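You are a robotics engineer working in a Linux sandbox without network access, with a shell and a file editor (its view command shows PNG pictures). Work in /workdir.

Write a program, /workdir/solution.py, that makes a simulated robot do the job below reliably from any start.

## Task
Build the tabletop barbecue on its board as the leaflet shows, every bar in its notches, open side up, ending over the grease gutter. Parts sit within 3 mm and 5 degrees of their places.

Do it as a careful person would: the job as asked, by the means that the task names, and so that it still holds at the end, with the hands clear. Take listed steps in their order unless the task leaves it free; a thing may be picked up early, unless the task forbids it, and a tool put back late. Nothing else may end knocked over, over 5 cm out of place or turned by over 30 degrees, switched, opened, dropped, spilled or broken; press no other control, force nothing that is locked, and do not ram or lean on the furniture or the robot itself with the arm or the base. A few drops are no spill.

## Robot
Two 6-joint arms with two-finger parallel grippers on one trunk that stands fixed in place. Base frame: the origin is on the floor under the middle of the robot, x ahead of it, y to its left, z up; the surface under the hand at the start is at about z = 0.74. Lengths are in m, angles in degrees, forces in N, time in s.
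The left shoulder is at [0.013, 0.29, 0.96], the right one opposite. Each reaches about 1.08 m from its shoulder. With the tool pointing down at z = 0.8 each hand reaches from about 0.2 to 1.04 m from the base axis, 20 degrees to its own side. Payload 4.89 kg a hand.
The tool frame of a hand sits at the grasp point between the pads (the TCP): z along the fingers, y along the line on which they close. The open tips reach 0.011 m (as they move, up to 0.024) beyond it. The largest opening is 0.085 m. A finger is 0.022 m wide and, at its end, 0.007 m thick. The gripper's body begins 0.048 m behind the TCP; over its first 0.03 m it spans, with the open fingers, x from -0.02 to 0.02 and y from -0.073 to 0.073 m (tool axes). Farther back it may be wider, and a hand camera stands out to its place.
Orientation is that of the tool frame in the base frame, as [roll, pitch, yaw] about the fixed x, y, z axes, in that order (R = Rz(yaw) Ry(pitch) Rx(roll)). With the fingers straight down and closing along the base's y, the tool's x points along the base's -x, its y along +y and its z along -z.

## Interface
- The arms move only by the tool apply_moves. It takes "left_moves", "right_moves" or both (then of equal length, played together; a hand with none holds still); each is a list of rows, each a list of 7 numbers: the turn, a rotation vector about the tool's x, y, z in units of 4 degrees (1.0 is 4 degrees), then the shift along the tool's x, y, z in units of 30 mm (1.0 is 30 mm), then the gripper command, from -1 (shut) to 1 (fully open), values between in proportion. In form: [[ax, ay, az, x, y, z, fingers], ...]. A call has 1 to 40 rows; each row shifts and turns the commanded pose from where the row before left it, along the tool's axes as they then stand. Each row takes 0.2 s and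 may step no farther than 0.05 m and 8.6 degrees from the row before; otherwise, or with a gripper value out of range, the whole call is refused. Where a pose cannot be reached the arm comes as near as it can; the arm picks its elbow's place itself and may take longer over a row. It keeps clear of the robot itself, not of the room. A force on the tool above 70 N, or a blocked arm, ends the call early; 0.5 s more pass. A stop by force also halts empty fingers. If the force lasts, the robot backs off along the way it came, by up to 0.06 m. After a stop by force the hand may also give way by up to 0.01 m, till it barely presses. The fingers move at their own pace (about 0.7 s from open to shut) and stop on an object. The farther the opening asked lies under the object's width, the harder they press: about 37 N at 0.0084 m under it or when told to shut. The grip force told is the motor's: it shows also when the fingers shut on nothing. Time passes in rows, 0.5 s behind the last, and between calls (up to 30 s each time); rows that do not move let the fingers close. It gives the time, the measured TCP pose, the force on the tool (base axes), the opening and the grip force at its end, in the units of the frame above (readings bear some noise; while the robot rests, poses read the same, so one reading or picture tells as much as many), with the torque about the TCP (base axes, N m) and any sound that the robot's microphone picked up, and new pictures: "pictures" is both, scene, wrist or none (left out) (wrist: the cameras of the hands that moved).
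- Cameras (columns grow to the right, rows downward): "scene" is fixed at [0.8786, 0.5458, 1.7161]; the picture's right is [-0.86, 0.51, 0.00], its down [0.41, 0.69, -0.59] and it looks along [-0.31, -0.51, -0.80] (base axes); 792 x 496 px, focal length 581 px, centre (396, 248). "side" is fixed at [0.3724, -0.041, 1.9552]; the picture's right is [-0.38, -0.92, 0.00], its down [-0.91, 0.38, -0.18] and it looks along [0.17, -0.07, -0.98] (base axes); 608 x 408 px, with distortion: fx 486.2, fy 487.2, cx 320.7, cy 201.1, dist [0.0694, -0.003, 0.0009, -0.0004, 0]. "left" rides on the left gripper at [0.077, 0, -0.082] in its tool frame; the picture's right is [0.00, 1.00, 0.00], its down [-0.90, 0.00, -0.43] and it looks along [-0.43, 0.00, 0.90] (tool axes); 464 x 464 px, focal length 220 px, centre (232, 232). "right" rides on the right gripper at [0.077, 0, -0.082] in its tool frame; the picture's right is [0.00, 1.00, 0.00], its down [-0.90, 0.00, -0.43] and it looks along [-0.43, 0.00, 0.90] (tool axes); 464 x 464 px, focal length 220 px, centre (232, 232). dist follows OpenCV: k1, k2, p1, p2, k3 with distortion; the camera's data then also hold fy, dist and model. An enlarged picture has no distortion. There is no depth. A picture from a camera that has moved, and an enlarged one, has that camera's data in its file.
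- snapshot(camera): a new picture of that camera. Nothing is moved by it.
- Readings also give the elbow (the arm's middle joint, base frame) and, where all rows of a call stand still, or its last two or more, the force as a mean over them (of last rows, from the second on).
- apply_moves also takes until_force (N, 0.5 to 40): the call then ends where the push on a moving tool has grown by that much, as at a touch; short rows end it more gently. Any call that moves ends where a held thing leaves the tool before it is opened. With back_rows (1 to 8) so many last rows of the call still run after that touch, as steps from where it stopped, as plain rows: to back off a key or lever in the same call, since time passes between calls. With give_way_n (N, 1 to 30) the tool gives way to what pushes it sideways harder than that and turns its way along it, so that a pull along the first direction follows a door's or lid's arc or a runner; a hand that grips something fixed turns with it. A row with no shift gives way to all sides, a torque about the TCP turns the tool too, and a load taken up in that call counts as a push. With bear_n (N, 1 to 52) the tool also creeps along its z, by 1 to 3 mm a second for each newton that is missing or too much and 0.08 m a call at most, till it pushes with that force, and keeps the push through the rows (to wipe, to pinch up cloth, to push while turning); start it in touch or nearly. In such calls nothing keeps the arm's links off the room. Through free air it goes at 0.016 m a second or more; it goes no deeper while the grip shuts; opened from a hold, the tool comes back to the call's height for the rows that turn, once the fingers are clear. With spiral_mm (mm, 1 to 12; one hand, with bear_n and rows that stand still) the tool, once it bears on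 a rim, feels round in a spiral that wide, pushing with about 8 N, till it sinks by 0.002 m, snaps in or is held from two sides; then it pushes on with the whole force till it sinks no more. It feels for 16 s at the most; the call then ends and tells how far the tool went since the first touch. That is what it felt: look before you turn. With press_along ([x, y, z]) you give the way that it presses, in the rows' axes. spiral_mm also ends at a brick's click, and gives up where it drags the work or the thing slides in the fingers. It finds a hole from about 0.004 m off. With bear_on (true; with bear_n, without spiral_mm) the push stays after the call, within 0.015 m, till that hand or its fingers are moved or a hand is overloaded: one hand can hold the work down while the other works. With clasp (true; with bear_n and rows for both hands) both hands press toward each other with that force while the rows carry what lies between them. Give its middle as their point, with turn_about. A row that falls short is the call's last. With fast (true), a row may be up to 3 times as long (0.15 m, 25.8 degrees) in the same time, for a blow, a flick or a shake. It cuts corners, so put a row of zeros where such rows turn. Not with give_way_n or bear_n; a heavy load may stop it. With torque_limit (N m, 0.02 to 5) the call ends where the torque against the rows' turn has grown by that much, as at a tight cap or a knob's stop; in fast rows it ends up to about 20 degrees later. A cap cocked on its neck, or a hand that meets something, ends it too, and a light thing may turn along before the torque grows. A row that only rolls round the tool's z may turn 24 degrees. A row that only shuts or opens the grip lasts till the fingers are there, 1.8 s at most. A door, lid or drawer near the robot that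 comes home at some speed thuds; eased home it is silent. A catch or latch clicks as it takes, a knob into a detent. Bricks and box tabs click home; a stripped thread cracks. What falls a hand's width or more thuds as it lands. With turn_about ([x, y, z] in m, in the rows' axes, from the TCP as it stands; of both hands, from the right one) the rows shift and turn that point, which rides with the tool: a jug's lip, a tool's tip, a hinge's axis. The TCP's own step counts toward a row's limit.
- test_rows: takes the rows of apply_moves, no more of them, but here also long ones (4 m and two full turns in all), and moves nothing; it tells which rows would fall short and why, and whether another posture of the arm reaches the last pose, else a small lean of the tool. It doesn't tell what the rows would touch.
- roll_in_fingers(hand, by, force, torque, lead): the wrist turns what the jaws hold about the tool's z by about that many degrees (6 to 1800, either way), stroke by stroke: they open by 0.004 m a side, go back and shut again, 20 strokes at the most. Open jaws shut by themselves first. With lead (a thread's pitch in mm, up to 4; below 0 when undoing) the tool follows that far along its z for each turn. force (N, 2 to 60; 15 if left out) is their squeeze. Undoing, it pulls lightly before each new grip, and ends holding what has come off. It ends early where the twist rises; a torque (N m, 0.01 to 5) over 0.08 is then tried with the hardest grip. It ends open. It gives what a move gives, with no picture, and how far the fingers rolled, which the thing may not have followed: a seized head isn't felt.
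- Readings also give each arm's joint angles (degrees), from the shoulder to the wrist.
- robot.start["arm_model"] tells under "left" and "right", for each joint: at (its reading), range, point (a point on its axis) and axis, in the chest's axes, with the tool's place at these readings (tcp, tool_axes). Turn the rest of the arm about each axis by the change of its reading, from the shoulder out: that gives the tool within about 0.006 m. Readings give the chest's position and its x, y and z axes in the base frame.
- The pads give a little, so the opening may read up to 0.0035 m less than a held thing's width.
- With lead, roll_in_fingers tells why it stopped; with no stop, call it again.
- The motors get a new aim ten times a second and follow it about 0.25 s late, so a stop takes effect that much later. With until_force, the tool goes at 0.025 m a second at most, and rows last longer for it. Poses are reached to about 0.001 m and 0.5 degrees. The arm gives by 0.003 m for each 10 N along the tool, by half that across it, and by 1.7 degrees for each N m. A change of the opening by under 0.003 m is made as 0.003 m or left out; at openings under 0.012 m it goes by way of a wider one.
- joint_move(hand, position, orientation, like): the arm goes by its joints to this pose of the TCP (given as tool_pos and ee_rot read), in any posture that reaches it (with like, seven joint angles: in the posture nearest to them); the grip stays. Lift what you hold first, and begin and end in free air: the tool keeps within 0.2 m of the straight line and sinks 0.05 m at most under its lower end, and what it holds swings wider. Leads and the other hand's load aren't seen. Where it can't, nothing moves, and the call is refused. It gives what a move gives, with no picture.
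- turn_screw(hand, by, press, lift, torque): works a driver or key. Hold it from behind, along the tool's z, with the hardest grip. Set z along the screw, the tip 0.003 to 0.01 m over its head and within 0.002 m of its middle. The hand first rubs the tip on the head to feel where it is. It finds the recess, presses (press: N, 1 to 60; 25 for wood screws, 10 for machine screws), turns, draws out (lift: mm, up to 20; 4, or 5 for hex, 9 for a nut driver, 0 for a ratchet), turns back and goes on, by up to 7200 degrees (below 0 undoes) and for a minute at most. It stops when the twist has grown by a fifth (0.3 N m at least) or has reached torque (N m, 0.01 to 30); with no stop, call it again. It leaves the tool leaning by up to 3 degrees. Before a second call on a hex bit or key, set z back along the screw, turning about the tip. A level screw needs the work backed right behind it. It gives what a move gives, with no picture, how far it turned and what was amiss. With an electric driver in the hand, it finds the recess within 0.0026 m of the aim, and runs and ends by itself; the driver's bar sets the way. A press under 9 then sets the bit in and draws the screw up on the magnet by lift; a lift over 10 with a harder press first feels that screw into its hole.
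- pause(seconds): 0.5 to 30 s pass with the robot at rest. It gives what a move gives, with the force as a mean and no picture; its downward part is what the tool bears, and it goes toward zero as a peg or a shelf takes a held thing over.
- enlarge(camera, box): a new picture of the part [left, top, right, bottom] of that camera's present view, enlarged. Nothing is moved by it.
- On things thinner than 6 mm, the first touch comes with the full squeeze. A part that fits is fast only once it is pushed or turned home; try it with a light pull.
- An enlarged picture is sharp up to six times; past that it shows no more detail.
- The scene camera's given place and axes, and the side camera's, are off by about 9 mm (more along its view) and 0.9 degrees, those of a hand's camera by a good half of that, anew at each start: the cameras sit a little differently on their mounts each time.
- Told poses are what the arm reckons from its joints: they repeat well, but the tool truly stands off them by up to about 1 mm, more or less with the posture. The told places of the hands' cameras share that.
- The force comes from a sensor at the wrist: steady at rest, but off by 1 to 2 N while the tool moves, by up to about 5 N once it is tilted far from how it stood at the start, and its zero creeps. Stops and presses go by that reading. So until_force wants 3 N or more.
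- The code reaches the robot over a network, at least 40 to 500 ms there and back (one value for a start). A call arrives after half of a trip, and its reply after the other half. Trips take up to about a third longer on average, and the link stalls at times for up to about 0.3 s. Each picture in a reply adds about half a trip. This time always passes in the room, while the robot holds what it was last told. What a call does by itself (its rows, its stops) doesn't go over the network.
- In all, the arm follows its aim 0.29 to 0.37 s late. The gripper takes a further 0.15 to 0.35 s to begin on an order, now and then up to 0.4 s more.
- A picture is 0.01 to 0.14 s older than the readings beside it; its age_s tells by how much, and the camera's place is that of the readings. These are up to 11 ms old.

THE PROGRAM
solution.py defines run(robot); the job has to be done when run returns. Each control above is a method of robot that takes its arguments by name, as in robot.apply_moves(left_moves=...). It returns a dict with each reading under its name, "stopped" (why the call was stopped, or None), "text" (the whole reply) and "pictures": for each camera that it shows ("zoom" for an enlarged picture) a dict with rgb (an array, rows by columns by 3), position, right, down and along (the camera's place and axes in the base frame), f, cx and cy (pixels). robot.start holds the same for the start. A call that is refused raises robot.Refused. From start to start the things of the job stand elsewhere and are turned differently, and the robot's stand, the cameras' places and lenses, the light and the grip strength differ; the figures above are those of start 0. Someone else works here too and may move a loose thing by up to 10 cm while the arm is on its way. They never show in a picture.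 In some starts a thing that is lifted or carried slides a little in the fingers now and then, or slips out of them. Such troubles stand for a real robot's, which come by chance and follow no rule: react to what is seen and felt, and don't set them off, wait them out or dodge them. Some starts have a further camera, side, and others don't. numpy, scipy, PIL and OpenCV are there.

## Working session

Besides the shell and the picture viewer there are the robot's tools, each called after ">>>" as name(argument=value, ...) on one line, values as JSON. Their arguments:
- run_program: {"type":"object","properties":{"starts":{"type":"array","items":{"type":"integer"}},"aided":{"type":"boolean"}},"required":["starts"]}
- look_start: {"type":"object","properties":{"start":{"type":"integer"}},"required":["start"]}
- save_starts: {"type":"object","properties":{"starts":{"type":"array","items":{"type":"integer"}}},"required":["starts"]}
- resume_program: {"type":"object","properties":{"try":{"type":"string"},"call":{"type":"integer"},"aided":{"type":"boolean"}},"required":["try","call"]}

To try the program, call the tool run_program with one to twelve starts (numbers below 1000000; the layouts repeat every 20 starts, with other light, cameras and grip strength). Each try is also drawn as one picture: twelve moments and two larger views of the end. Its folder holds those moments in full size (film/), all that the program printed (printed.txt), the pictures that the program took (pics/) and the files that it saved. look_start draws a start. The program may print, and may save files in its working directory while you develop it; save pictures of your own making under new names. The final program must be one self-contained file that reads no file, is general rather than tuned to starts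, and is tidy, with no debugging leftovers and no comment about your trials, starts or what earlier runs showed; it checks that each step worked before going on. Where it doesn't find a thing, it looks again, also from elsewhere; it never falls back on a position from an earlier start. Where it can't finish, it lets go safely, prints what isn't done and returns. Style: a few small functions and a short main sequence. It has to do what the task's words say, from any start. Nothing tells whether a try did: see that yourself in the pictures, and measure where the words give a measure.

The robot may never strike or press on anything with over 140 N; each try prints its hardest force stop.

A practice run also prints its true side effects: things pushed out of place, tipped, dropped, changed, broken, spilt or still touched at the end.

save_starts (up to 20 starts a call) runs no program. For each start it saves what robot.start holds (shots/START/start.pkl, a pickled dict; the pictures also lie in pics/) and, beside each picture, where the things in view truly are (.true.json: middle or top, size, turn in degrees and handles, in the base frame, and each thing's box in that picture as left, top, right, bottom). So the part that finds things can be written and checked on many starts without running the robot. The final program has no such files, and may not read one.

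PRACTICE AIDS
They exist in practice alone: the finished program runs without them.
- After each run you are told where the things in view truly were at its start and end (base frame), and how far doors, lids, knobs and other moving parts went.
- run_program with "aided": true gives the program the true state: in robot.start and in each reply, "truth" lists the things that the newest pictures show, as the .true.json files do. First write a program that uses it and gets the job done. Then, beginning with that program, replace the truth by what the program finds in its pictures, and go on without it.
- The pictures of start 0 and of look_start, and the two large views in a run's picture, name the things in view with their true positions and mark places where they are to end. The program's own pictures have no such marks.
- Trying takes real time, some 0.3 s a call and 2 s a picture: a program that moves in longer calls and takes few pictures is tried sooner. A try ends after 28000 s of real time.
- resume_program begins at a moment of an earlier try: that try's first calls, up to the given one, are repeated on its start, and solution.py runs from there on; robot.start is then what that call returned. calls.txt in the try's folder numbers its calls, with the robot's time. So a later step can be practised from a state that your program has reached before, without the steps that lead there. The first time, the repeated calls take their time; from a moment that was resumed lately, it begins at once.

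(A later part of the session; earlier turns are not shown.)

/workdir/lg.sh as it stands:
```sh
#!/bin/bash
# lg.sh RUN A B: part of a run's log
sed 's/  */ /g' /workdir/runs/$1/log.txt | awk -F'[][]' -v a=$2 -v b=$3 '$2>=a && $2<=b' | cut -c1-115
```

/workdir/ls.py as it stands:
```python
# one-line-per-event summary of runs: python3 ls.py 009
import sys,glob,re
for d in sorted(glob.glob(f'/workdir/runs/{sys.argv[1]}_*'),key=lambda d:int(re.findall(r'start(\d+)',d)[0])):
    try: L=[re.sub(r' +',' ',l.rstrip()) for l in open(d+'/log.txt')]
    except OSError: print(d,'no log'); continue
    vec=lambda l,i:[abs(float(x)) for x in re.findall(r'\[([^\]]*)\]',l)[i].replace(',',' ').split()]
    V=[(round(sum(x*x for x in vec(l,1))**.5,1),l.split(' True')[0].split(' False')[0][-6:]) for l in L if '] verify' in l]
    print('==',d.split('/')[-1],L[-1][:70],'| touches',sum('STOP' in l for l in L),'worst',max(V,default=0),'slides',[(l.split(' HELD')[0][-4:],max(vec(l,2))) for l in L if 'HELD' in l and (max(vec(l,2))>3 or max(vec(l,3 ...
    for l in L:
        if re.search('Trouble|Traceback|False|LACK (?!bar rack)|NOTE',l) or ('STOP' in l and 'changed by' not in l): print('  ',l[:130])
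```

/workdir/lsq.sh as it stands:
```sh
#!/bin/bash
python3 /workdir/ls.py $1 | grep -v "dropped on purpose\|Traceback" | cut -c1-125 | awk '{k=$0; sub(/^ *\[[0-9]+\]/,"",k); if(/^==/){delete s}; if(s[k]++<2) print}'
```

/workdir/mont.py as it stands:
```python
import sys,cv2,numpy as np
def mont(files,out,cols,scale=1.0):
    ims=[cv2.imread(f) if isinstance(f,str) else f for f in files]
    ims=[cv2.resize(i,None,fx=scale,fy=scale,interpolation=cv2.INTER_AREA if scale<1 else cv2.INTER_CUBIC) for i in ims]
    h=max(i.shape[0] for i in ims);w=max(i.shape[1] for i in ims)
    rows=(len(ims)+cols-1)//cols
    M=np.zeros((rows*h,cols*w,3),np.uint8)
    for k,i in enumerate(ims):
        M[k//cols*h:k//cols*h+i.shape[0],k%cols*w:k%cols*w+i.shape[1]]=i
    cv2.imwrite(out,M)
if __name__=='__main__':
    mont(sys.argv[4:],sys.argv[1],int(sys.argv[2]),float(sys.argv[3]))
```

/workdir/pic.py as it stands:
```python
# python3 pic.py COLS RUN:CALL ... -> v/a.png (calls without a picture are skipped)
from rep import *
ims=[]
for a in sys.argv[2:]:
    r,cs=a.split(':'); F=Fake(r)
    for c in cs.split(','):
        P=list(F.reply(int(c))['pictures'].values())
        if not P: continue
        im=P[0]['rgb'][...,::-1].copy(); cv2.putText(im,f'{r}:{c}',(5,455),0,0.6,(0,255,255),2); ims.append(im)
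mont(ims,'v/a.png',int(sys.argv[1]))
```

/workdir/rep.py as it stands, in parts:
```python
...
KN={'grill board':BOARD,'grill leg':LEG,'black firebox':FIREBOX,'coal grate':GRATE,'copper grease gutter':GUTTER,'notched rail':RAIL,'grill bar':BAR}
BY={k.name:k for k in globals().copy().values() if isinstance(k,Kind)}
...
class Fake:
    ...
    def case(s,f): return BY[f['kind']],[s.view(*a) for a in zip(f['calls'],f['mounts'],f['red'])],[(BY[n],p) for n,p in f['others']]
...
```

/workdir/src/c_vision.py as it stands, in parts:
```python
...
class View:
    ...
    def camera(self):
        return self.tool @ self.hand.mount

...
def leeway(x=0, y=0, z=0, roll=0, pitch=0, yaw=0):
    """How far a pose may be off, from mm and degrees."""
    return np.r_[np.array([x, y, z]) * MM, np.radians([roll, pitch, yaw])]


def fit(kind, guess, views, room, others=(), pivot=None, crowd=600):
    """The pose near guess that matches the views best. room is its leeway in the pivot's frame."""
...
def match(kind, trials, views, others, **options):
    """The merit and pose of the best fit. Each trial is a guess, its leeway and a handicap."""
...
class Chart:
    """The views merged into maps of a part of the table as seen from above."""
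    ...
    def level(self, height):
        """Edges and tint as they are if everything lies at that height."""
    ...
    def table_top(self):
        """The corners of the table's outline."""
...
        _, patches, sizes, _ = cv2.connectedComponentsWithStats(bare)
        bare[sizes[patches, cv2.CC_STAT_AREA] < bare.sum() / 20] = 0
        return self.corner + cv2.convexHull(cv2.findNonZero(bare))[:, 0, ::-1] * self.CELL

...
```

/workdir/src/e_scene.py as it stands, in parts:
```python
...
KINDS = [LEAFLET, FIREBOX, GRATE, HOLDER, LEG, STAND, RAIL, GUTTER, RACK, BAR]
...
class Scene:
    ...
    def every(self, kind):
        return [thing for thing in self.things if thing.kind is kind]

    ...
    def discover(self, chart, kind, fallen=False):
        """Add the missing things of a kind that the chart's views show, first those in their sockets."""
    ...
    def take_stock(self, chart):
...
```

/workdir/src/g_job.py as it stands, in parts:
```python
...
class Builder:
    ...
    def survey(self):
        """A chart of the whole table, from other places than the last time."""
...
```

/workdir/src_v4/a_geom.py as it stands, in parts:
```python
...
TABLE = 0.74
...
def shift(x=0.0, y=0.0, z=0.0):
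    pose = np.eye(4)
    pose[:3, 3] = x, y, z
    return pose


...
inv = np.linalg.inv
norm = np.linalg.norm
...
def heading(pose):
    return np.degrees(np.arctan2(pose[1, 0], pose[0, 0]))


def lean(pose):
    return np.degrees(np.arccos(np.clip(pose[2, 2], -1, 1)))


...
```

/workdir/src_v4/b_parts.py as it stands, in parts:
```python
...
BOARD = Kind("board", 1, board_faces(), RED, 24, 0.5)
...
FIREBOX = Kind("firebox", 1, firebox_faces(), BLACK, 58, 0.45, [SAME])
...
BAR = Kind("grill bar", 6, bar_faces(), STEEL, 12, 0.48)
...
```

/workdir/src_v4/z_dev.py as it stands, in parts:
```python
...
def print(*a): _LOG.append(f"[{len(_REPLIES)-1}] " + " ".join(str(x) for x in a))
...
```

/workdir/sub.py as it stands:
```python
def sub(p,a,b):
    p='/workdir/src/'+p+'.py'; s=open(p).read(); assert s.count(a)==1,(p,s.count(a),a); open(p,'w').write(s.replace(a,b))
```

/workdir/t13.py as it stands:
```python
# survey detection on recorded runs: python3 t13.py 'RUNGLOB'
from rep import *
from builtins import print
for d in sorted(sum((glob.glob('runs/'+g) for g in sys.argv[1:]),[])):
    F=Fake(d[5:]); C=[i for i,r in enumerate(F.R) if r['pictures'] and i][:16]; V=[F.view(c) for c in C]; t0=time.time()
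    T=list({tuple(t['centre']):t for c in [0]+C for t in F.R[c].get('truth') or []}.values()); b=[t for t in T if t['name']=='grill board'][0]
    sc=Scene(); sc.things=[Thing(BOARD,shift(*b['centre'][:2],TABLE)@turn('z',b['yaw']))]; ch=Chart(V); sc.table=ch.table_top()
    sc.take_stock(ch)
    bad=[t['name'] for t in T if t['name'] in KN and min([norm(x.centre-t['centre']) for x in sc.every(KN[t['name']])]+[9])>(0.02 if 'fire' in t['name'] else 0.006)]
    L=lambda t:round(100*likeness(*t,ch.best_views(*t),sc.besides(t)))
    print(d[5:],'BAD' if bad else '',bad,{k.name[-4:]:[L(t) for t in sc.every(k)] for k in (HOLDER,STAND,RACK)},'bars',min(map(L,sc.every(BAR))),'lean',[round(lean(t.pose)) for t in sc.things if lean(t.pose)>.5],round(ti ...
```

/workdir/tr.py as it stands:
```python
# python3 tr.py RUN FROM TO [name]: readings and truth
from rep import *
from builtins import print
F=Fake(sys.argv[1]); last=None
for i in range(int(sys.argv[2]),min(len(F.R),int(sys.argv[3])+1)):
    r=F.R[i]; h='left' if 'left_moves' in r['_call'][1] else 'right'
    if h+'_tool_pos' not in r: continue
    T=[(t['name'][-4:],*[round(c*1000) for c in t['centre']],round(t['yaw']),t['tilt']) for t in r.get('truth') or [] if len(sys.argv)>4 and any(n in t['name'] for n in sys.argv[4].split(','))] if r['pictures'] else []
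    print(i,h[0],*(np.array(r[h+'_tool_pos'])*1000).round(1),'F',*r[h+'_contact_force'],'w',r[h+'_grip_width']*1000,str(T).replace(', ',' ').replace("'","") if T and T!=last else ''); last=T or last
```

```bash
cd /workdir && python3 - <<'EOF'
from sub import sub
sub('c_vision','''        bare = cv2.morphologyEx((abs(self.level(TABLE)[1]) < 0.04).astype(np.uint8), cv2.MORPH_OPEN, np.ones((11, 11)))
''','''        tint = self.level(TABLE)[1]
        bare = cv2.morphologyEx(np.uint8((tint > -0.1) & (tint < 0.04)), cv2.MORPH_OPEN, np.ones((11, 11)))
''')
sub('e_scene','''2 * (kind.count - len(self.every(kind))) + 1 + 5 * fallen, []''','''2 * (kind.count - len(self.every(kind))) + 7, []''')
sub('g_job','''        self.scene.take_stock(Chart(chart.views))
''','''        if not self.scene.take_stock(Chart(chart.views)):
            self.scene.take_stock(Chart(chart.views + self.survey().views))
''')
sub('e_scene','''        """Find all that is on the table. The bars hide their rack, so they are sought again once it is known."""
        self.table = chart.table_top()
''','''        """Find all that is on the table besides the board; tells whether nothing is missing."""
        self.table, self.things = chart.table_top(), self.every(BOARD)
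''')
sub('e_scene','''        self.things = [thing for thing in self.things if thing.kind is not BAR]
        self.discover(chart, BAR)
''','''        # The bars give away the rack that they hide, and the rack tells best where the bars lie.
        self.things = [thing for thing in self.things if thing.kind is not BAR]
        self.discover(chart, BAR)
        return all(len(self.every(kind)) == kind.count for kind in KINDS)
''')
EOF
python3 t13.py 015_start46; ./lg.sh 015_start43 56 112 | grep -v "fit board"; python3 tr.py 015_start43 58 86 | cut -c1-130
```

```text
015_start46  [] {'lder': [70], 'tand': [55], 'rack': [56]} bars 66 lean [] 26
[56] STOP stopped in row 6 (left hand): the force on the tool changed by as much [[-0.1, 0.3, -0.1]]
[58] fit leg HELD True [0.48, 0.61] [ 0.1 -0.1 -0. ] [ 0.1 0.1 -0. ]
[60] fit leg HELD True [0.53, 0.57] [-0.2 -0. 0. ] [ 0.1 -0.1 -0. ]
[61] STOP stopped in row 6 (left hand): the force on the tool changed by as much [[0.5, -0.2, -0.1]]
[63] fit leg HELD True [0.52, 0.54] [ 0.3 -0. -0.4] [ 0.1 -0. -0. ]
[65] fit leg HELD True [0.49, 0.62] [-0.3 -0. 0.1] [ 0.1 -0.1 -0. ]
[66] STOP stopped in row 6 (left hand): the force on the tool changed by as much [[0.0, 0.5, 0.5]]
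[68] fit leg HELD True [0.51, 0.6] [-0.3 -0. 0.3] [ 0.1 -0. -0. ]
[70] fit leg HELD True [0.52, 0.59] [ 0.6 -0. -0.6] [ 0. 0. -0.]
[71] STOP stopped in row 6 (left hand): the force on the tool changed by as much [[0.6, -0.1, 0.2]]
[73] fit leg HELD True [0.51, 0.53] [-0. -0.1 0.1] [ 0.1 0. -0. ]
[75] fit leg HELD True [0.49, 0.63] [-0.2 0. -0. ] [ 0. -0.1 -0. ]
[76] STOP stopped in row 6 (left hand): the force on the tool changed by as much [[0.2, 0.2, 1.0]]
[78] fit leg HELD True [0.51, 0.58] [ 0.1 -0. -0. ] [ 0. 0. -0.]
[80] fit leg HELD True [0.49, 0.6] [ 0.2 -0. -0.1] [ 0.1 0.1 -0. ]
[81] STOP stopped in row 6 (left hand): the force on the tool changed by as much [[0.5, -0.4, 0.4]]
[83] fit leg HELD True [0.5, 0.66] [ 0.1 -0. -0.3] [ 0. -0.1 -0. ]
[84] Trouble: the leg does not go in
[87] STOP stopped in row 22 (left hand): the force on the tool changed by as muc [[0.5, 0.2, 0.5]]
[97] fit leg True [0.68, 0.45, 0.48] [0.1 1.4 0. ] [0. 0. 0.]
[97] verify leg True [0.1 1.4 0. ] 0.0
[100] fit leg True [0.51, 0.56] [ 0.6 0.8 -0. ] [-0. 0. 0.]
[106] fit leg HELD True [0.44, 0.62] [-0.1 -0.3 -0.2] [-0.1 -0.2 -0. ]
[108] fit leg HELD True [0.47, 0.62] [ 0.1 -0.1 1.3] [ 0.1 -0.1 -0. ]
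[109] STOP stopped in row 6 (left hand): the force on the tool changed by as much [[0.6, -0.2, 0.7]]
[111] fit leg HELD True [0.5, 0.54] [-0.1 -0.1 0.2] [ 0.1 0. -0. ]
59 l 562.1 -224.0 824.6 F 0.1 -0.5 -1.4 w 16.0 
61 l 564.1 -225.0 817.0 F 0.5 -0.2 -0.1 w 16.0 
62 l 564.1 -224.9 817.0 F 0.3 -0.3 -0.1 w 16.0 
64 l 563.7 -224.6 824.0 F 0.4 -0.3 -1.1 w 16.0 
66 l 561.9 -224.0 814.9 F 0.0 0.5 0.5 w 16.0 
67 l 561.9 -224.0 814.9 F 0.1 0.4 -0.3 w 16.0 
69 l 562.0 -224.0 824.4 F 0.2 0.2 -1.5 w 16.0 
71 l 565.6 -224.9 817.2 F 0.6 -0.1 0.2 w 16.0 
72 l 565.6 -224.9 817.2 F 0.6 -0.3 0.2 w 16.0 
74 l 565.2 -224.6 823.9 F 0.4 -0.1 -1.1 w 16.0 
76 l 563.8 -223.4 817.1 F 0.2 0.2 1.0 w 16.0 
77 l 563.8 -223.4 817.1 F 0.4 0.0 0.3 w 16.0 
79 l 563.9 -223.5 824.0 F 0.2 0.0 -1.2 w 16.0 
81 l 563.6 -226.5 816.8 F 0.5 -0.4 0.4 w 16.0 
82 l 563.6 -226.5 816.8 F 0.4 -0.4 0.3 w 16.0 
84 l 563.5 -225.9 823.6 F 0.1 -0.3 -1.1 w 16.0 
85 r 419.9 -579.9 1040.1 F 0.9 0.5 0.0 w 31.6 
86 l 787.3 141.8 850.5 F 0.4 -0.3 -0.8 w 16.0 
```

```bash
cd /workdir && cat > t21.py <<'EOF'
# errors of board/firebox and held-part estimates against truth: python3 t21.py RUN A B
from rep import *
from builtins import print
F=Fake(sys.argv[1]); out=[]
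for f in F.F:
    c=max(f['calls']); k=BY[f['kind']]
    if 'disc' in f['o'] or not int(sys.argv[2])<=c<=int(sys.argv[3]): continue
    p=f['pose']@k.middle@shift(0,-0.016*(k is FIREBOX)); T=[t for cc in f['calls'][::-1] for t in F.R[cc].get('truth') or [] if KN.get(t['name']) is k]
    if not T: continue
    t=min(T,key=lambda t:norm(t['centre']-p[:3,3])); e=(p[:3,3]-t['centre'])*1000
    out.append(f"{c}{k.name[-3:]}{'H'*('pivot' in f['o'])}({e[0]:.1f} {e[1]:.1f} {e[2]:.1f}"+(f" y{(heading(p)-t['yaw']+90)%180-90:.1f})" if k in (BOARD,FIREBOX) else f" t{t['tilt']})"))
print(' '.join(out)); print(t)
EOF
python3 t21.py 015_start43 25 128; ./lg.sh 015_start43 112 215 | grep -v "fit board\|HELD" | cut -c1-75;  python3 pic.py 3 015_start43:59,62,67,175,176,185
```

```text
29leg(-0.0 1.2 0.0 t0) 35legH(0.8 0.3 0.4 t0) 37legH(1.0 0.6 0.2 t0) 36ard(0.6 0.6 0.0 y-0.1) 43ard(-0.3 1.0 0.0 y0.0) 43leg(-0.4 1.0 0.0 t0) 47leg(1.5 0.9 0.0 t0) 53legH(0.2 0.8 -0.3 t0) 55legH(0.6 0.3 -0.5 t3) 54ard(0.3 1.1 0.0 y0.4) 58legH(1.1 0.6 -0.0 t3) 60legH(1.1 0.6 0.2 t3) 59ard(1.1 0.6 0.0 y0.1) 63legH(0.8 0.9 -0.1 t3) 65legH(0.6 0.0 -0.2 t3) 64ard(1.3 0.4 0.0 y-0.0) 68legH(1.1 0.4 0.4 t3) 70legH(0.7 0.7 0.5 t3) 69ard(1.3 0.3 0.0 y-0.0) 73legH(0.3 0.8 0.2 t3) 75legH(-0.0 -0.0 -0.1 t2) 74ard(1.3 0.3 0.0 y-0.0) 78legH(0.6 0.4 0.1 t2) 80legH(0.5 0.3 0.1 t2) 79ard(1.3 0.2 0.0 y0.0) 83legH(0.2 0.4 0.1 t2) 97leg(-0.5 0.7 0.0 t0) 100leg(-0.6 0.4 0.4 t0) 106legH(0.5 0.7 0.3 t3) 108legH(0.0 0.1 0.2 t3) 107ard(1.2 0.3 0.0 y0.0) 111legH(0.6 1.0 0.3 t3) 113legH(0.5 1.2 -0.1 t3) 112ard(1.3 0.3 0.0 y0.0) 116legH(0.4 1.0 0.5 t2) 118legH(0.4 0.2 0.4 t2) 117ard(1.3 0.4 -0.0 y0.0) 124ard(1.1 0.6 -0.0 y0.1) 124leg(1.3 -0.3 -0.0 t0) 126leg(1.6 0.3 0.0 t0)
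{'name': 'grill leg', 'centre': [0.846, 0.236, 0.781], 'size': [0.016, 0.016, 0.066], 'yaw': -72.0, 'tilt': 0, 'foot_top_z': [0.748, 0.814]}
[114] STOP stopped in row 6 (left hand): the force on the tool changed by a
[124] fit leg True [0.43, 0.42] [-0.7 -0.1 0. ] [0. 0. 0.]
[124] verify leg True [-0.7 -0.1 0. ] 0.0
[126] fit leg True [0.54, 0.51] [-1.2 -0.5 0. ] [ 0. 0. -0.]
[135] STOP stopped in row 6 (left hand): the force on the tool changed by a
[140] STOP stopped in row 6 (left hand): the force on the tool changed by a
[150] fit leg True [0.61, 0.55] [-0.3 -0.6 0. ] [0. 0. 0.]
[150] verify leg True [ 0.4 -0.6 0. ] 0.0
[152] fit leg True [0.5, 0.55] [-0.4 0.4 0. ] [ 0. 0. -0.]
[161] STOP stopped in row 6 (left hand): the force on the tool changed by a
[166] STOP stopped in row 6 (left hand): the force on the tool changed by a
[176] fit leg False [0.15, 0.08] [0. 0. 0.] [ 0. 0. -0.]
[176] verify leg False [-0. 0. 0.] 0.0
[176] Trouble: the leg does not sit in its place
[183] fit leg True [0.54, 0.58, 0.58] [ 0.2 -0.7 0. ] [0. 0. 0.]
[183] verify leg True [ 0.8 -0.2 0. ] 0.0
[183] found leg [0.629 0.011 0.772] -27 90 0.6
[183] NOTE plan leg ('left', 3.0, 16, 'direct')
[186] fit leg True [0.6, 0.52] [ 0. -1.3 0.6] [ 0.7 0. -0. ]
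[200] fit leg True [0.6, 0.48] [ 0.2 -0.4 0. ] [-0. -0. 0.]
[200] verify leg True [-0.2 -0.4 0. ] 0.0
[203] fit firebox True [0.76, 0.69] [ 0.7 -0.4 0. ] [ 0. 0. -0.2]
```

View /workdir/v/a.png

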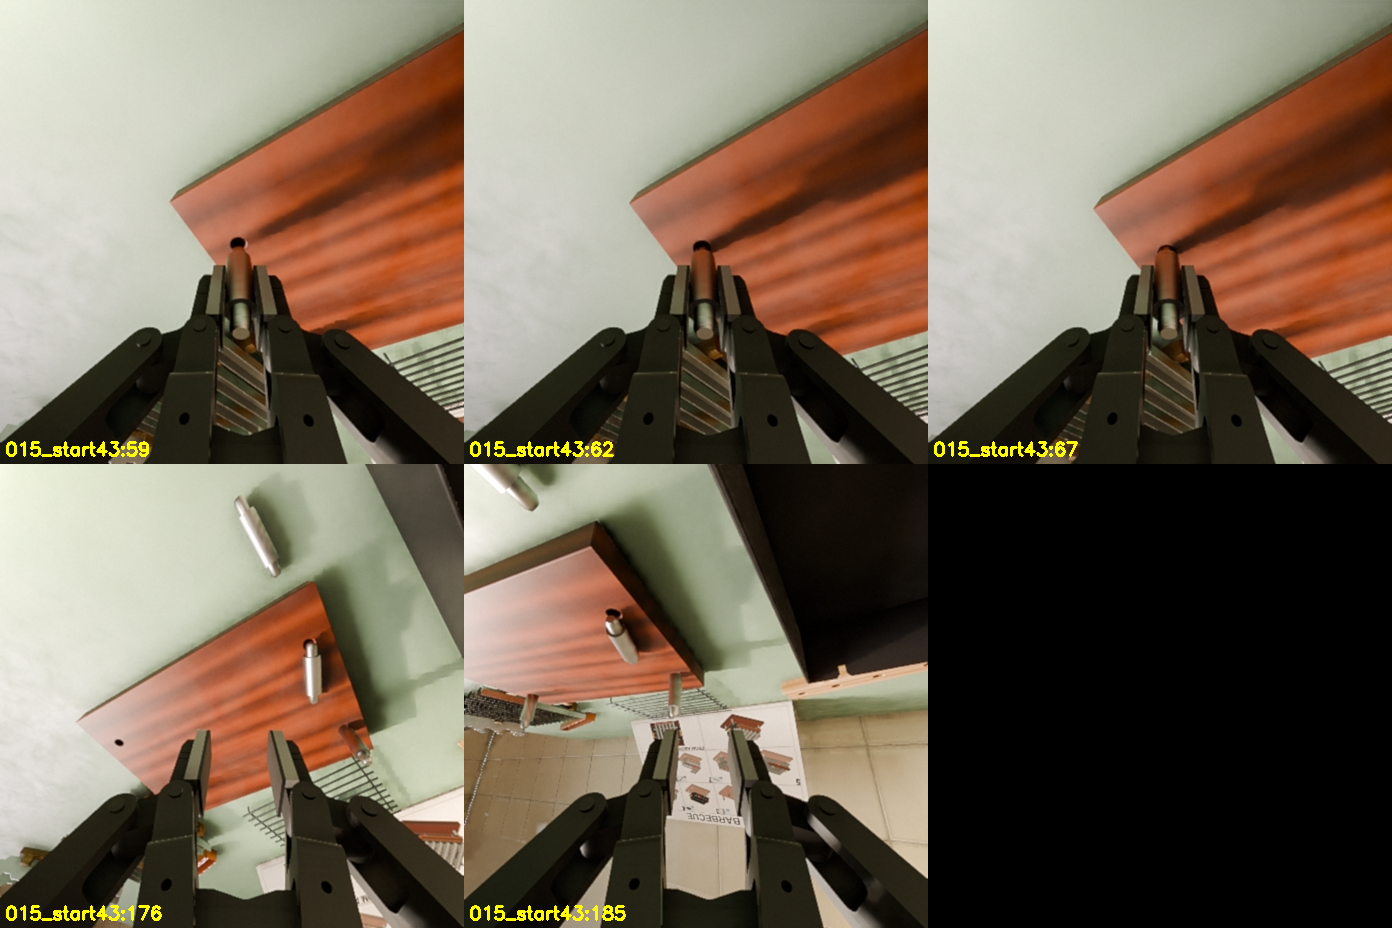

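```bash
cd /workdir && python3 tr.py 015_start43 118 176 leg | cut -c1-175 | grep -v "^1[3-4][0-9] l.* 16.0 $\|^16[0-9] l.* 16.0 $"
```

```text
119 l 561.9 -223.8 812.8 F -0.3 0.5 -0.6 w 15.6 
120 l 562.0 -224.1 806.8 F -0.3 0.3 1.5 w 15.6 
121 l 561.9 -224.0 805.7 F 0.3 -0.1 0.2 w 31.6 
122 l 562.3 -224.8 850.6 F 0.7 -0.2 -0.7 w 31.6 [( leg 832 281 781 -72 0) ( leg 846 236 781 -72 0) ( leg 562 -225 785 -92 0) ( leg 681 -244 785 -99 0)]
123 r 419.3 -580.2 1040.0 F 0.1 0.7 -0.1 w 85.3 
124 l 629.6 -190.1 907.1 F 0.2 -0.3 -0.5 w 31.6 
125 l 823.3 165.0 901.7 F 0.6 0.1 0.1 w 31.6 
126 l 847.2 237.2 846.8 F 0.5 -0.3 0.0 w 31.6 
127 l 847.5 236.3 800.7 F 0.1 0.0 0.0 w 31.6 
128 l 847.5 236.3 800.7 F 0.3 0.0 0.2 w 15.6 
129 l 847.2 236.3 845.7 F 0.6 -0.1 -1.6 w 15.6 
130 l 721.1 5.2 874.4 F 0.4 0.2 -1.0 w 15.6 [( leg 832 281 781 -72 0) ( leg 719 5 854 -38 0) ( leg 562 -225 785 -92 0) ( leg 681 -244 785 -99 0)]
131 r 690.8 -239.3 1016.9 F 0.3 2.0 0.8 w 85.3 
133 l 723.1 6.2 823.3 F 0.5 -0.1 -0.7 w 15.6 [( leg 832 281 781 -72 0) ( leg 721 5 803 -39 1) ( leg 562 -225 785 -92 0) ( leg 681 -244 785 -99 0)]
135 l 723.6 5.3 816.7 F 0.5 0.0 0.5 w 15.6 
136 l 723.6 5.3 816.7 F 0.4 -0.1 0.1 w 15.6 [( leg 832 281 781 -72 0) ( leg 722 4 797 -39 1) ( leg 562 -225 785 -92 0) ( leg 681 -244 785 -99 0)]
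138 l 723.5 5.2 822.5 F 0.5 0.0 -1.4 w 15.6 [( leg 832 281 781 -72 0) ( leg 722 4 803 -39 1) ( leg 562 -225 785 -92 0) ( leg 681 -244 785 -99 0)]
140 l 723.4 6.1 816.7 F 0.2 0.0 1.2 w 15.6 
141 l 723.3 6.1 816.7 F 0.4 -0.1 -0.1 w 15.6 [( leg 832 281 781 -72 0) ( leg 722 5 797 -39 1) ( leg 562 -225 785 -92 0) ( leg 681 -244 785 -99 0)]
143 l 723.1 5.8 822.6 F 0.6 0.2 -1.6 w 15.6 [( leg 832 281 781 -72 0) ( leg 722 5 803 -39 1) ( leg 562 -225 785 -92 0) ( leg 681 -244 785 -99 0)]
145 l 721.0 5.9 810.1 F 0.6 -0.3 -0.8 w 15.6 
146 l 721.1 5.8 805.0 F 0.0 -0.4 3.0 w 15.6 
147 l 721.1 5.8 805.0 F 0.6 -0.3 -0.1 w 31.6 
148 l 720.1 5.1 848.0 F 0.3 0.1 -0.4 w 31.6 [( leg 832 281 781 -72 0) ( leg 720 5 785 -38 0) ( leg 562 -225 785 -92 0) ( leg 681 -244 785 -99 0)]
149 r 420.2 -580.2 1040.4 F 0.2 0.4 0.1 w 85.3 
150 l 760.4 70.3 906.0 F 0.2 -0.5 -0.9 w 31.6 
151 l 847.0 207.7 901.4 F 0.3 -0.8 -0.3 w 31.6 
152 l 832.9 282.9 847.2 F 0.3 0.0 -0.4 w 31.6 
153 l 832.6 282.6 800.9 F 0.7 -0.2 0.1 w 31.6 
154 l 832.6 282.6 800.9 F 0.5 -0.2 0.3 w 16.0 
155 l 832.5 282.5 845.7 F 0.4 -0.2 -1.4 w 16.0 
156 l 601.7 24.2 875.6 F 0.1 -0.3 -0.5 w 16.0 [( leg 601 24 856 -99 1) ( leg 720 5 785 -38 0) ( leg 562 -225 785 -92 0) ( leg 681 -244 785 -99 0)]
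157 r 454.2 -173.4 1018.4 F 0.4 1.0 0.2 w 85.3 
159 l 602.7 24.7 824.2 F 0.7 -0.1 -0.6 w 15.6 [( leg 603 24 805 -95 3) ( leg 720 5 785 -38 0) ( leg 562 -225 785 -92 0) ( leg 681 -244 785 -99 0)]
161 l 602.9 24.6 816.6 F 0.8 0.1 0.9 w 15.6 
162 l 602.9 24.6 816.6 F 0.7 0.0 0.0 w 15.6 [( leg 603 23 797 -94 3) ( leg 720 5 785 -38 0) ( leg 562 -225 785 -92 0) ( leg 681 -244 785 -99 0)]
164 l 602.8 24.8 824.1 F 0.7 -0.1 -1.4 w 15.6 [( leg 603 24 804 -94 3) ( leg 720 5 785 -38 0) ( leg 562 -225 785 -92 0) ( leg 681 -244 785 -99 0)]
166 l 603.1 24.6 816.7 F 0.7 0.2 1.0 w 15.6 
167 l 603.1 24.6 816.7 F 0.7 0.4 0.3 w 15.6 [( leg 603 23 797 -94 3) ( leg 720 5 785 -38 0) ( leg 562 -225 785 -92 0) ( leg 681 -244 785 -99 0)]
169 l 603.0 24.5 823.8 F 0.5 0.1 -1.2 w 15.6 [( leg 603 23 804 -94 3) ( leg 720 5 785 -38 0) ( leg 562 -225 785 -92 0) ( leg 681 -244 785 -99 0)]
171 l 601.2 25.1 811.4 F -1.0 0.0 -0.6 w 15.6 
172 l 600.8 25.4 804.9 F 0.2 0.5 1.2 w 15.6 
173 l 601.2 24.6 804.1 F 0.9 -0.5 -0.1 w 31.6 
174 l 599.0 26.2 848.7 F 0.7 -0.4 -0.7 w 31.6 [( leg 627 10 772 -117 90) ( leg 720 5 785 -38 0) ( leg 501 37 748 86 90) ( leg 681 -243 785 -99 0)]
175 r 420.0 -580.0 1040.3 F -0.1 0.1 0.2 w 85.3 
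176 l 574.4 -44.6 905.4 F 1.2 0.4 0.1 w 31.6 
```

```bash
cd /workdir; python3 - <<'EOF'
from rep import *
from builtins import print
F=Fake('015_start43'); base=set(F.R[160])|set(F.R[159])
for c in range(169,176):
    r=F.R[c]; print(c,r.get('time'),{k:v for k,v in r.items() if k not in base},[l for l in r['text'].split('\n') if 'sound' in l or 'hear' in l],r.get('left_wrist_torque'),[(*t['centre'],t['tilt']) for t in r.get('truth') or [] if 'leg' in t['name']][::2])
EOF
cat > t22.py <<'EOF'
# held estimates with and without registering the watcher: python3 t22.py RUNGLOBS
from rep import *
from builtins import print
S=collections.defaultdict(list)
for d in sorted(sum((glob.glob('runs/'+g) for g in sys.argv[1:]),[])):
    F=Fake(d[5:]); L=[f for f in F.F if 'disc' not in f['o']]; sh=[]
    for z,a,b,c in zip(L,L[1:],L[2:],L[3:]):
        if 'pivot' in z['o'] or 'pivot' not in a['o'] or 'pivot' not in b['o'] or 'crowd' not in c['o'] or 'pivot' in c['o']: continue
        k,V,O=F.case(b); B=BY[c['kind']]; O=[(kk,c['pose'] if kk is B else p) for kk,p in O]; g=b['o']['pivot']@inv(a['o']['pivot'])@a['guess']
        T=F.R[b['calls'][0]]['truth']; t=min((t for t in T if KN.get(t['name']) is k),key=lambda t:norm(t['centre']-(g@k.middle)[:3,3])); tb=[t for t in T if KN.get(t['name']) is B]
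        if not tb: continue
        cen=lambda k,p:(p@k.middle@shift(0,-0.016*(k is FIREBOX)))[:3,3]; row=[]
        for reg in (0,1):
            if reg:
                v=V[1]; found=fit(B,c['pose'],[v],leeway(3,3),[o for o in O if o[0] is not B]+[(k,g)],pivot=v.camera,crowd=240); v.tool=c['pose']@inv(found)@v.tool
                sh.append(k.name[-3:]+'%.1f/%.1f'%tuple(((c['pose']-found)[:3,3]@v.camera[:3,:2])*1000))
            sag=3 if k is FIREBOX else 0.5; rooms=[leeway(1.5,0.5,1.5,sag,0.7,0.5),leeway(6,1,10,sag,8,1),leeway(18,1,32,sag,30,1)]
            p=match(k,[(g,r,0.025*i) for i,r in enumerate(rooms)],V,O,**b['o'])[1]
            e=(cen(k,p)-cen(B,c['pose'])-np.subtract(t['centre'],tb[0]['centre']))*1000; row+=[norm(e[:2]),abs(e[2]),abs(min(lean(p),180-lean(p))-min(t['tilt'],180-t['tilt']))]
        S[k.name].append(row)
    print(d[5:],*sh,flush=True)
for k,v in S.items(): print(k,len(v),np.sqrt(np.mean(np.square(v),0)).round(2),np.max(v,0).round(1))
EOF
(python3 t22.py '015_start4[0-3]' > /tmp/a.txt 2>&1 &); python3 t22.py '015_start4[4789]'; sleep 10; cat /tmp/a.txt
```

```text
169 420.9 {} [] [-0.01, 0.05, 0.0] [(0.603, 0.023, 0.804, 3), (0.562, -0.225, 0.785, 0)]
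170 None {} [] None [(0.603, 0.023, 0.804, 3), (0.562, -0.225, 0.785, 0)]
171 423.5 {} [] [0.06, 0.15, 0.02] [(0.601, 0.024, 0.792, 3), (0.562, -0.225, 0.785, 0)]
172 425.2 {} [] [0.08, 0.08, 0.03] [(0.601, 0.024, 0.785, 3), (0.562, -0.225, 0.785, 0)]
173 426.7 {'left_mean force': [0.35, 0.36, 0.51], 'right_mean force': [0.8, 1.0, 0.26]} [] [0.07, 0.1, 0.02] [(0.627, 0.01, 0.772, 90), (0.493, -0.071, 0.748, 90)]
174 428.6 {} [] [0.06, 0.05, 0.01] [(0.627, 0.01, 0.772, 90), (0.501, 0.037, 0.748, 90)]
175 432.4 {'left_mean force': [0.72, -0.24, -0.62], 'right_mean force': [-0.01, -0.42, 0.44], "right joints allow a turn about the tool's z of": [210.0, -130.0]} [] [0.05, 0.08, 0.0] [(0.627, 0.01, 0.772, 90), (0.501, 0.037, 0.748, 90)]
015_start44 leg-0.1/0.5 leg-0.2/0.4 leg0.0/0.6 leg0.2/0.3 box-0.1/-1.2 ate-0.4/0.3 ter0.0/0.5 ail0.3/-0.5 ail0.2/0.3 bar-0.2/-0.1 bar-0.3/1.0 bar-0.2/0.2 bar0.6/1.1 bar0.1/0.7 bar0.2/0.3
015_start47 leg0.1/-0.1 leg0.4/0.1 leg-0.1/-0.4 leg0.2/0.1 box0.5/-0.8 ate0.8/-0.2 ter0.4/0.1 ail0.2/-0.2 ail0.2/0.0 bar0.7/-0.3 bar0.4/-0.0 bar0.0/0.9 bar0.5/0.9 bar0.3/0.9 bar-0.4/0.7
015_start48 leg-0.4/0.9 leg-0.6/0.6 leg0.1/1.3 leg-0.2/0.5 box0.5/-0.8 ate-0.4/0.6 ter-0.6/0.4 ter-0.6/0.4 ter-0.8/0.4 ter-0.7/0.3 ter-0.8/0.2 ter-0.0/1.2 ail-0.6/0.2 ail-0.1/0.6 bar-0.3/0.6 bar-0.3/0.7 bar-0.5/0.7 bar0.2/0.3 bar0.3/0.6 bar-2.2/1.1
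015_start49 leg0.2/1.0 leg-0.3/0.8 leg0.1/0.3 leg-0.9/0.9 box-0.8/-0.6 ate-0.3/0.0 ter-0.6/1.3 ail0.2/0.0 ail0.2/-0.7 bar0.3/0.1 bar0.1/-0.2 bar-0.2/-0.1 bar0.5/-0.1 bar0.1/-0.9 bar2.2/-0.4
leg 16 [0.74 0.41 0.38 0.76 0.67 0.43] [1.3 0.7 0.6 1.3 1.4 0.9]
firebox 4 [1.28 0.67 0.33 1.17 0.62 0.36] [1.5 0.9 0.5 1.4 0.9 0.5]
coal grate 4 [1.01 0.72 0.4  0.86 0.32 0.35] [1.7 1.3 0.6 1.2 0.5 0.5]
grease gutter 9 [0.86 0.65 0.31 1.07 2.22 0.37] [1.2 1.1 0.4 2.  6.  0.5]
notched rail 8 [1.1  0.71 0.27 1.11 0.74 0.26] [1.5 1.7 0.3 1.6 1.7 0.4]
grill bar 24 [0.97 0.78 0.31 1.2  1.36 0.33] [2.  2.  1.  3.5 4.3 1. ]
015_start40 leg-0.4/-0.6 leg0.4/-0.6 leg-1.7/-1.1 leg-0.1/-0.6 box0.1/-2.2 ate-0.2/-0.4 ter0.2/-1.6 ail0.7/-0.9 ail0.7/-0.6 ail1.2/-0.4 bar-0.9/1.2 bar-1.1/0.9 bar-0.3/0.2 bar0.3/-0.0 bar0.0/-1.3 bar1.6/-0.3
015_start41 leg-1.4/0.3 leg-1.2/-0.3 leg-0.6/0.4 leg-0.4/-0.2 box-1.4/-0.0 ate-0.3/0.7 ter-0.1/-0.5 ail-0.3/-0.4 ail-0.3/-0.1 bar-0.1/-0.6 bar0.2/-1.0 bar-0.9/0.1 bar-1.3/0.1 bar-1.5/0.5 bar-1.0/0.1
015_start42 leg-0.9/0.6 leg-1.5/-0.4 leg-1.0/1.1 leg0.0/0.5 box-2.0/-0.2 ate-0.7/1.1 ter0.0/0.1 ail-0.3/0.1 ail-0.6/0.1 bar-0.2/-0.8 bar-0.3/-1.0 bar-1.2/0.3 bar-1.0/0.3 bar-1.4/-0.1 bar-1.7/0.2
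015_start43 leg-0.3/-0.4 leg-1.5/-0.0 leg-2.0/-0.0 leg-2.2/-0.1 leg-2.2/-0.1 leg-2.2/-0.1 leg-2.1/-0.2 leg-1.9/-0.5 leg-1.9/-0.5 leg-1.8/-0.4 leg-1.7/0.4 leg-1.6/0.4 leg-1.6/0.3 leg-1.8/0.8 leg-1.7/0.8 leg-1.7/0.8 leg-0.4/1.6 box-1.4/-0.2 ate-1.5/-0.3 ter-1.2/-0.7 ail-1.0/-0.8 ail-0.9/-1.3 bar-1.7/-2.0 bar-1.1/1.3 bar-1.6/0.3 bar-2.1/0.4 bar-1.6/0.1 bar-1.9/-0.0
leg 29 [0.96 0.65 1.69 0.96 0.54 1.28] [1.6 1.6 2.9 1.6 1.1 2.8]
firebox 4 [0.91 0.5  0.28 1.06 0.51 0.24] [1.4 0.8 0.3 1.4 0.9 0.3]
coal grate 4 [0.45 0.43 0.25 0.55 0.37 0.28] [0.6 0.7 0.4 0.6 0.5 0.5]
grease gutter 4 [1.26 1.34 0.24 0.99 0.79 0.23] [1.8 2.4 0.4 1.4 1.3 0.4]
notched rail 9 [0.86 0.56 0.23 0.71 0.44 0.33] [1.7 1.  0.3 1.  0.7 0.5]
grill bar 24 [1.   0.68 1.07 0.88 0.95 1.06] [1.6 1.4 4.1 1.5 2.6 3.8]
```

```bash
cd /workdir && wc -l src/* && cat build.sh
```

```text
  138 src/a_geom.py
  229 src/b_parts.py
  299 src/c_vision.py
  147 src/d_hand.py
  209 src/e_scene.py
   86 src/f_plan.py
  317 src/g_job.py
   55 src/z_dev.py
   29 src/z_drop.py.off
 1509 total
#!/bin/bash
# build.sh dev|drop|final
cd /workdir; if [ "$1" = final ]; then cat src/[a-y]_*.py > solution.py; else cat src/[a-z]_*.py > solution.py; fi
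[ "$1" = drop ] && cat src/z_drop.py.off >> solution.py
python3 -c "import solution" && wc -l solution.py
```

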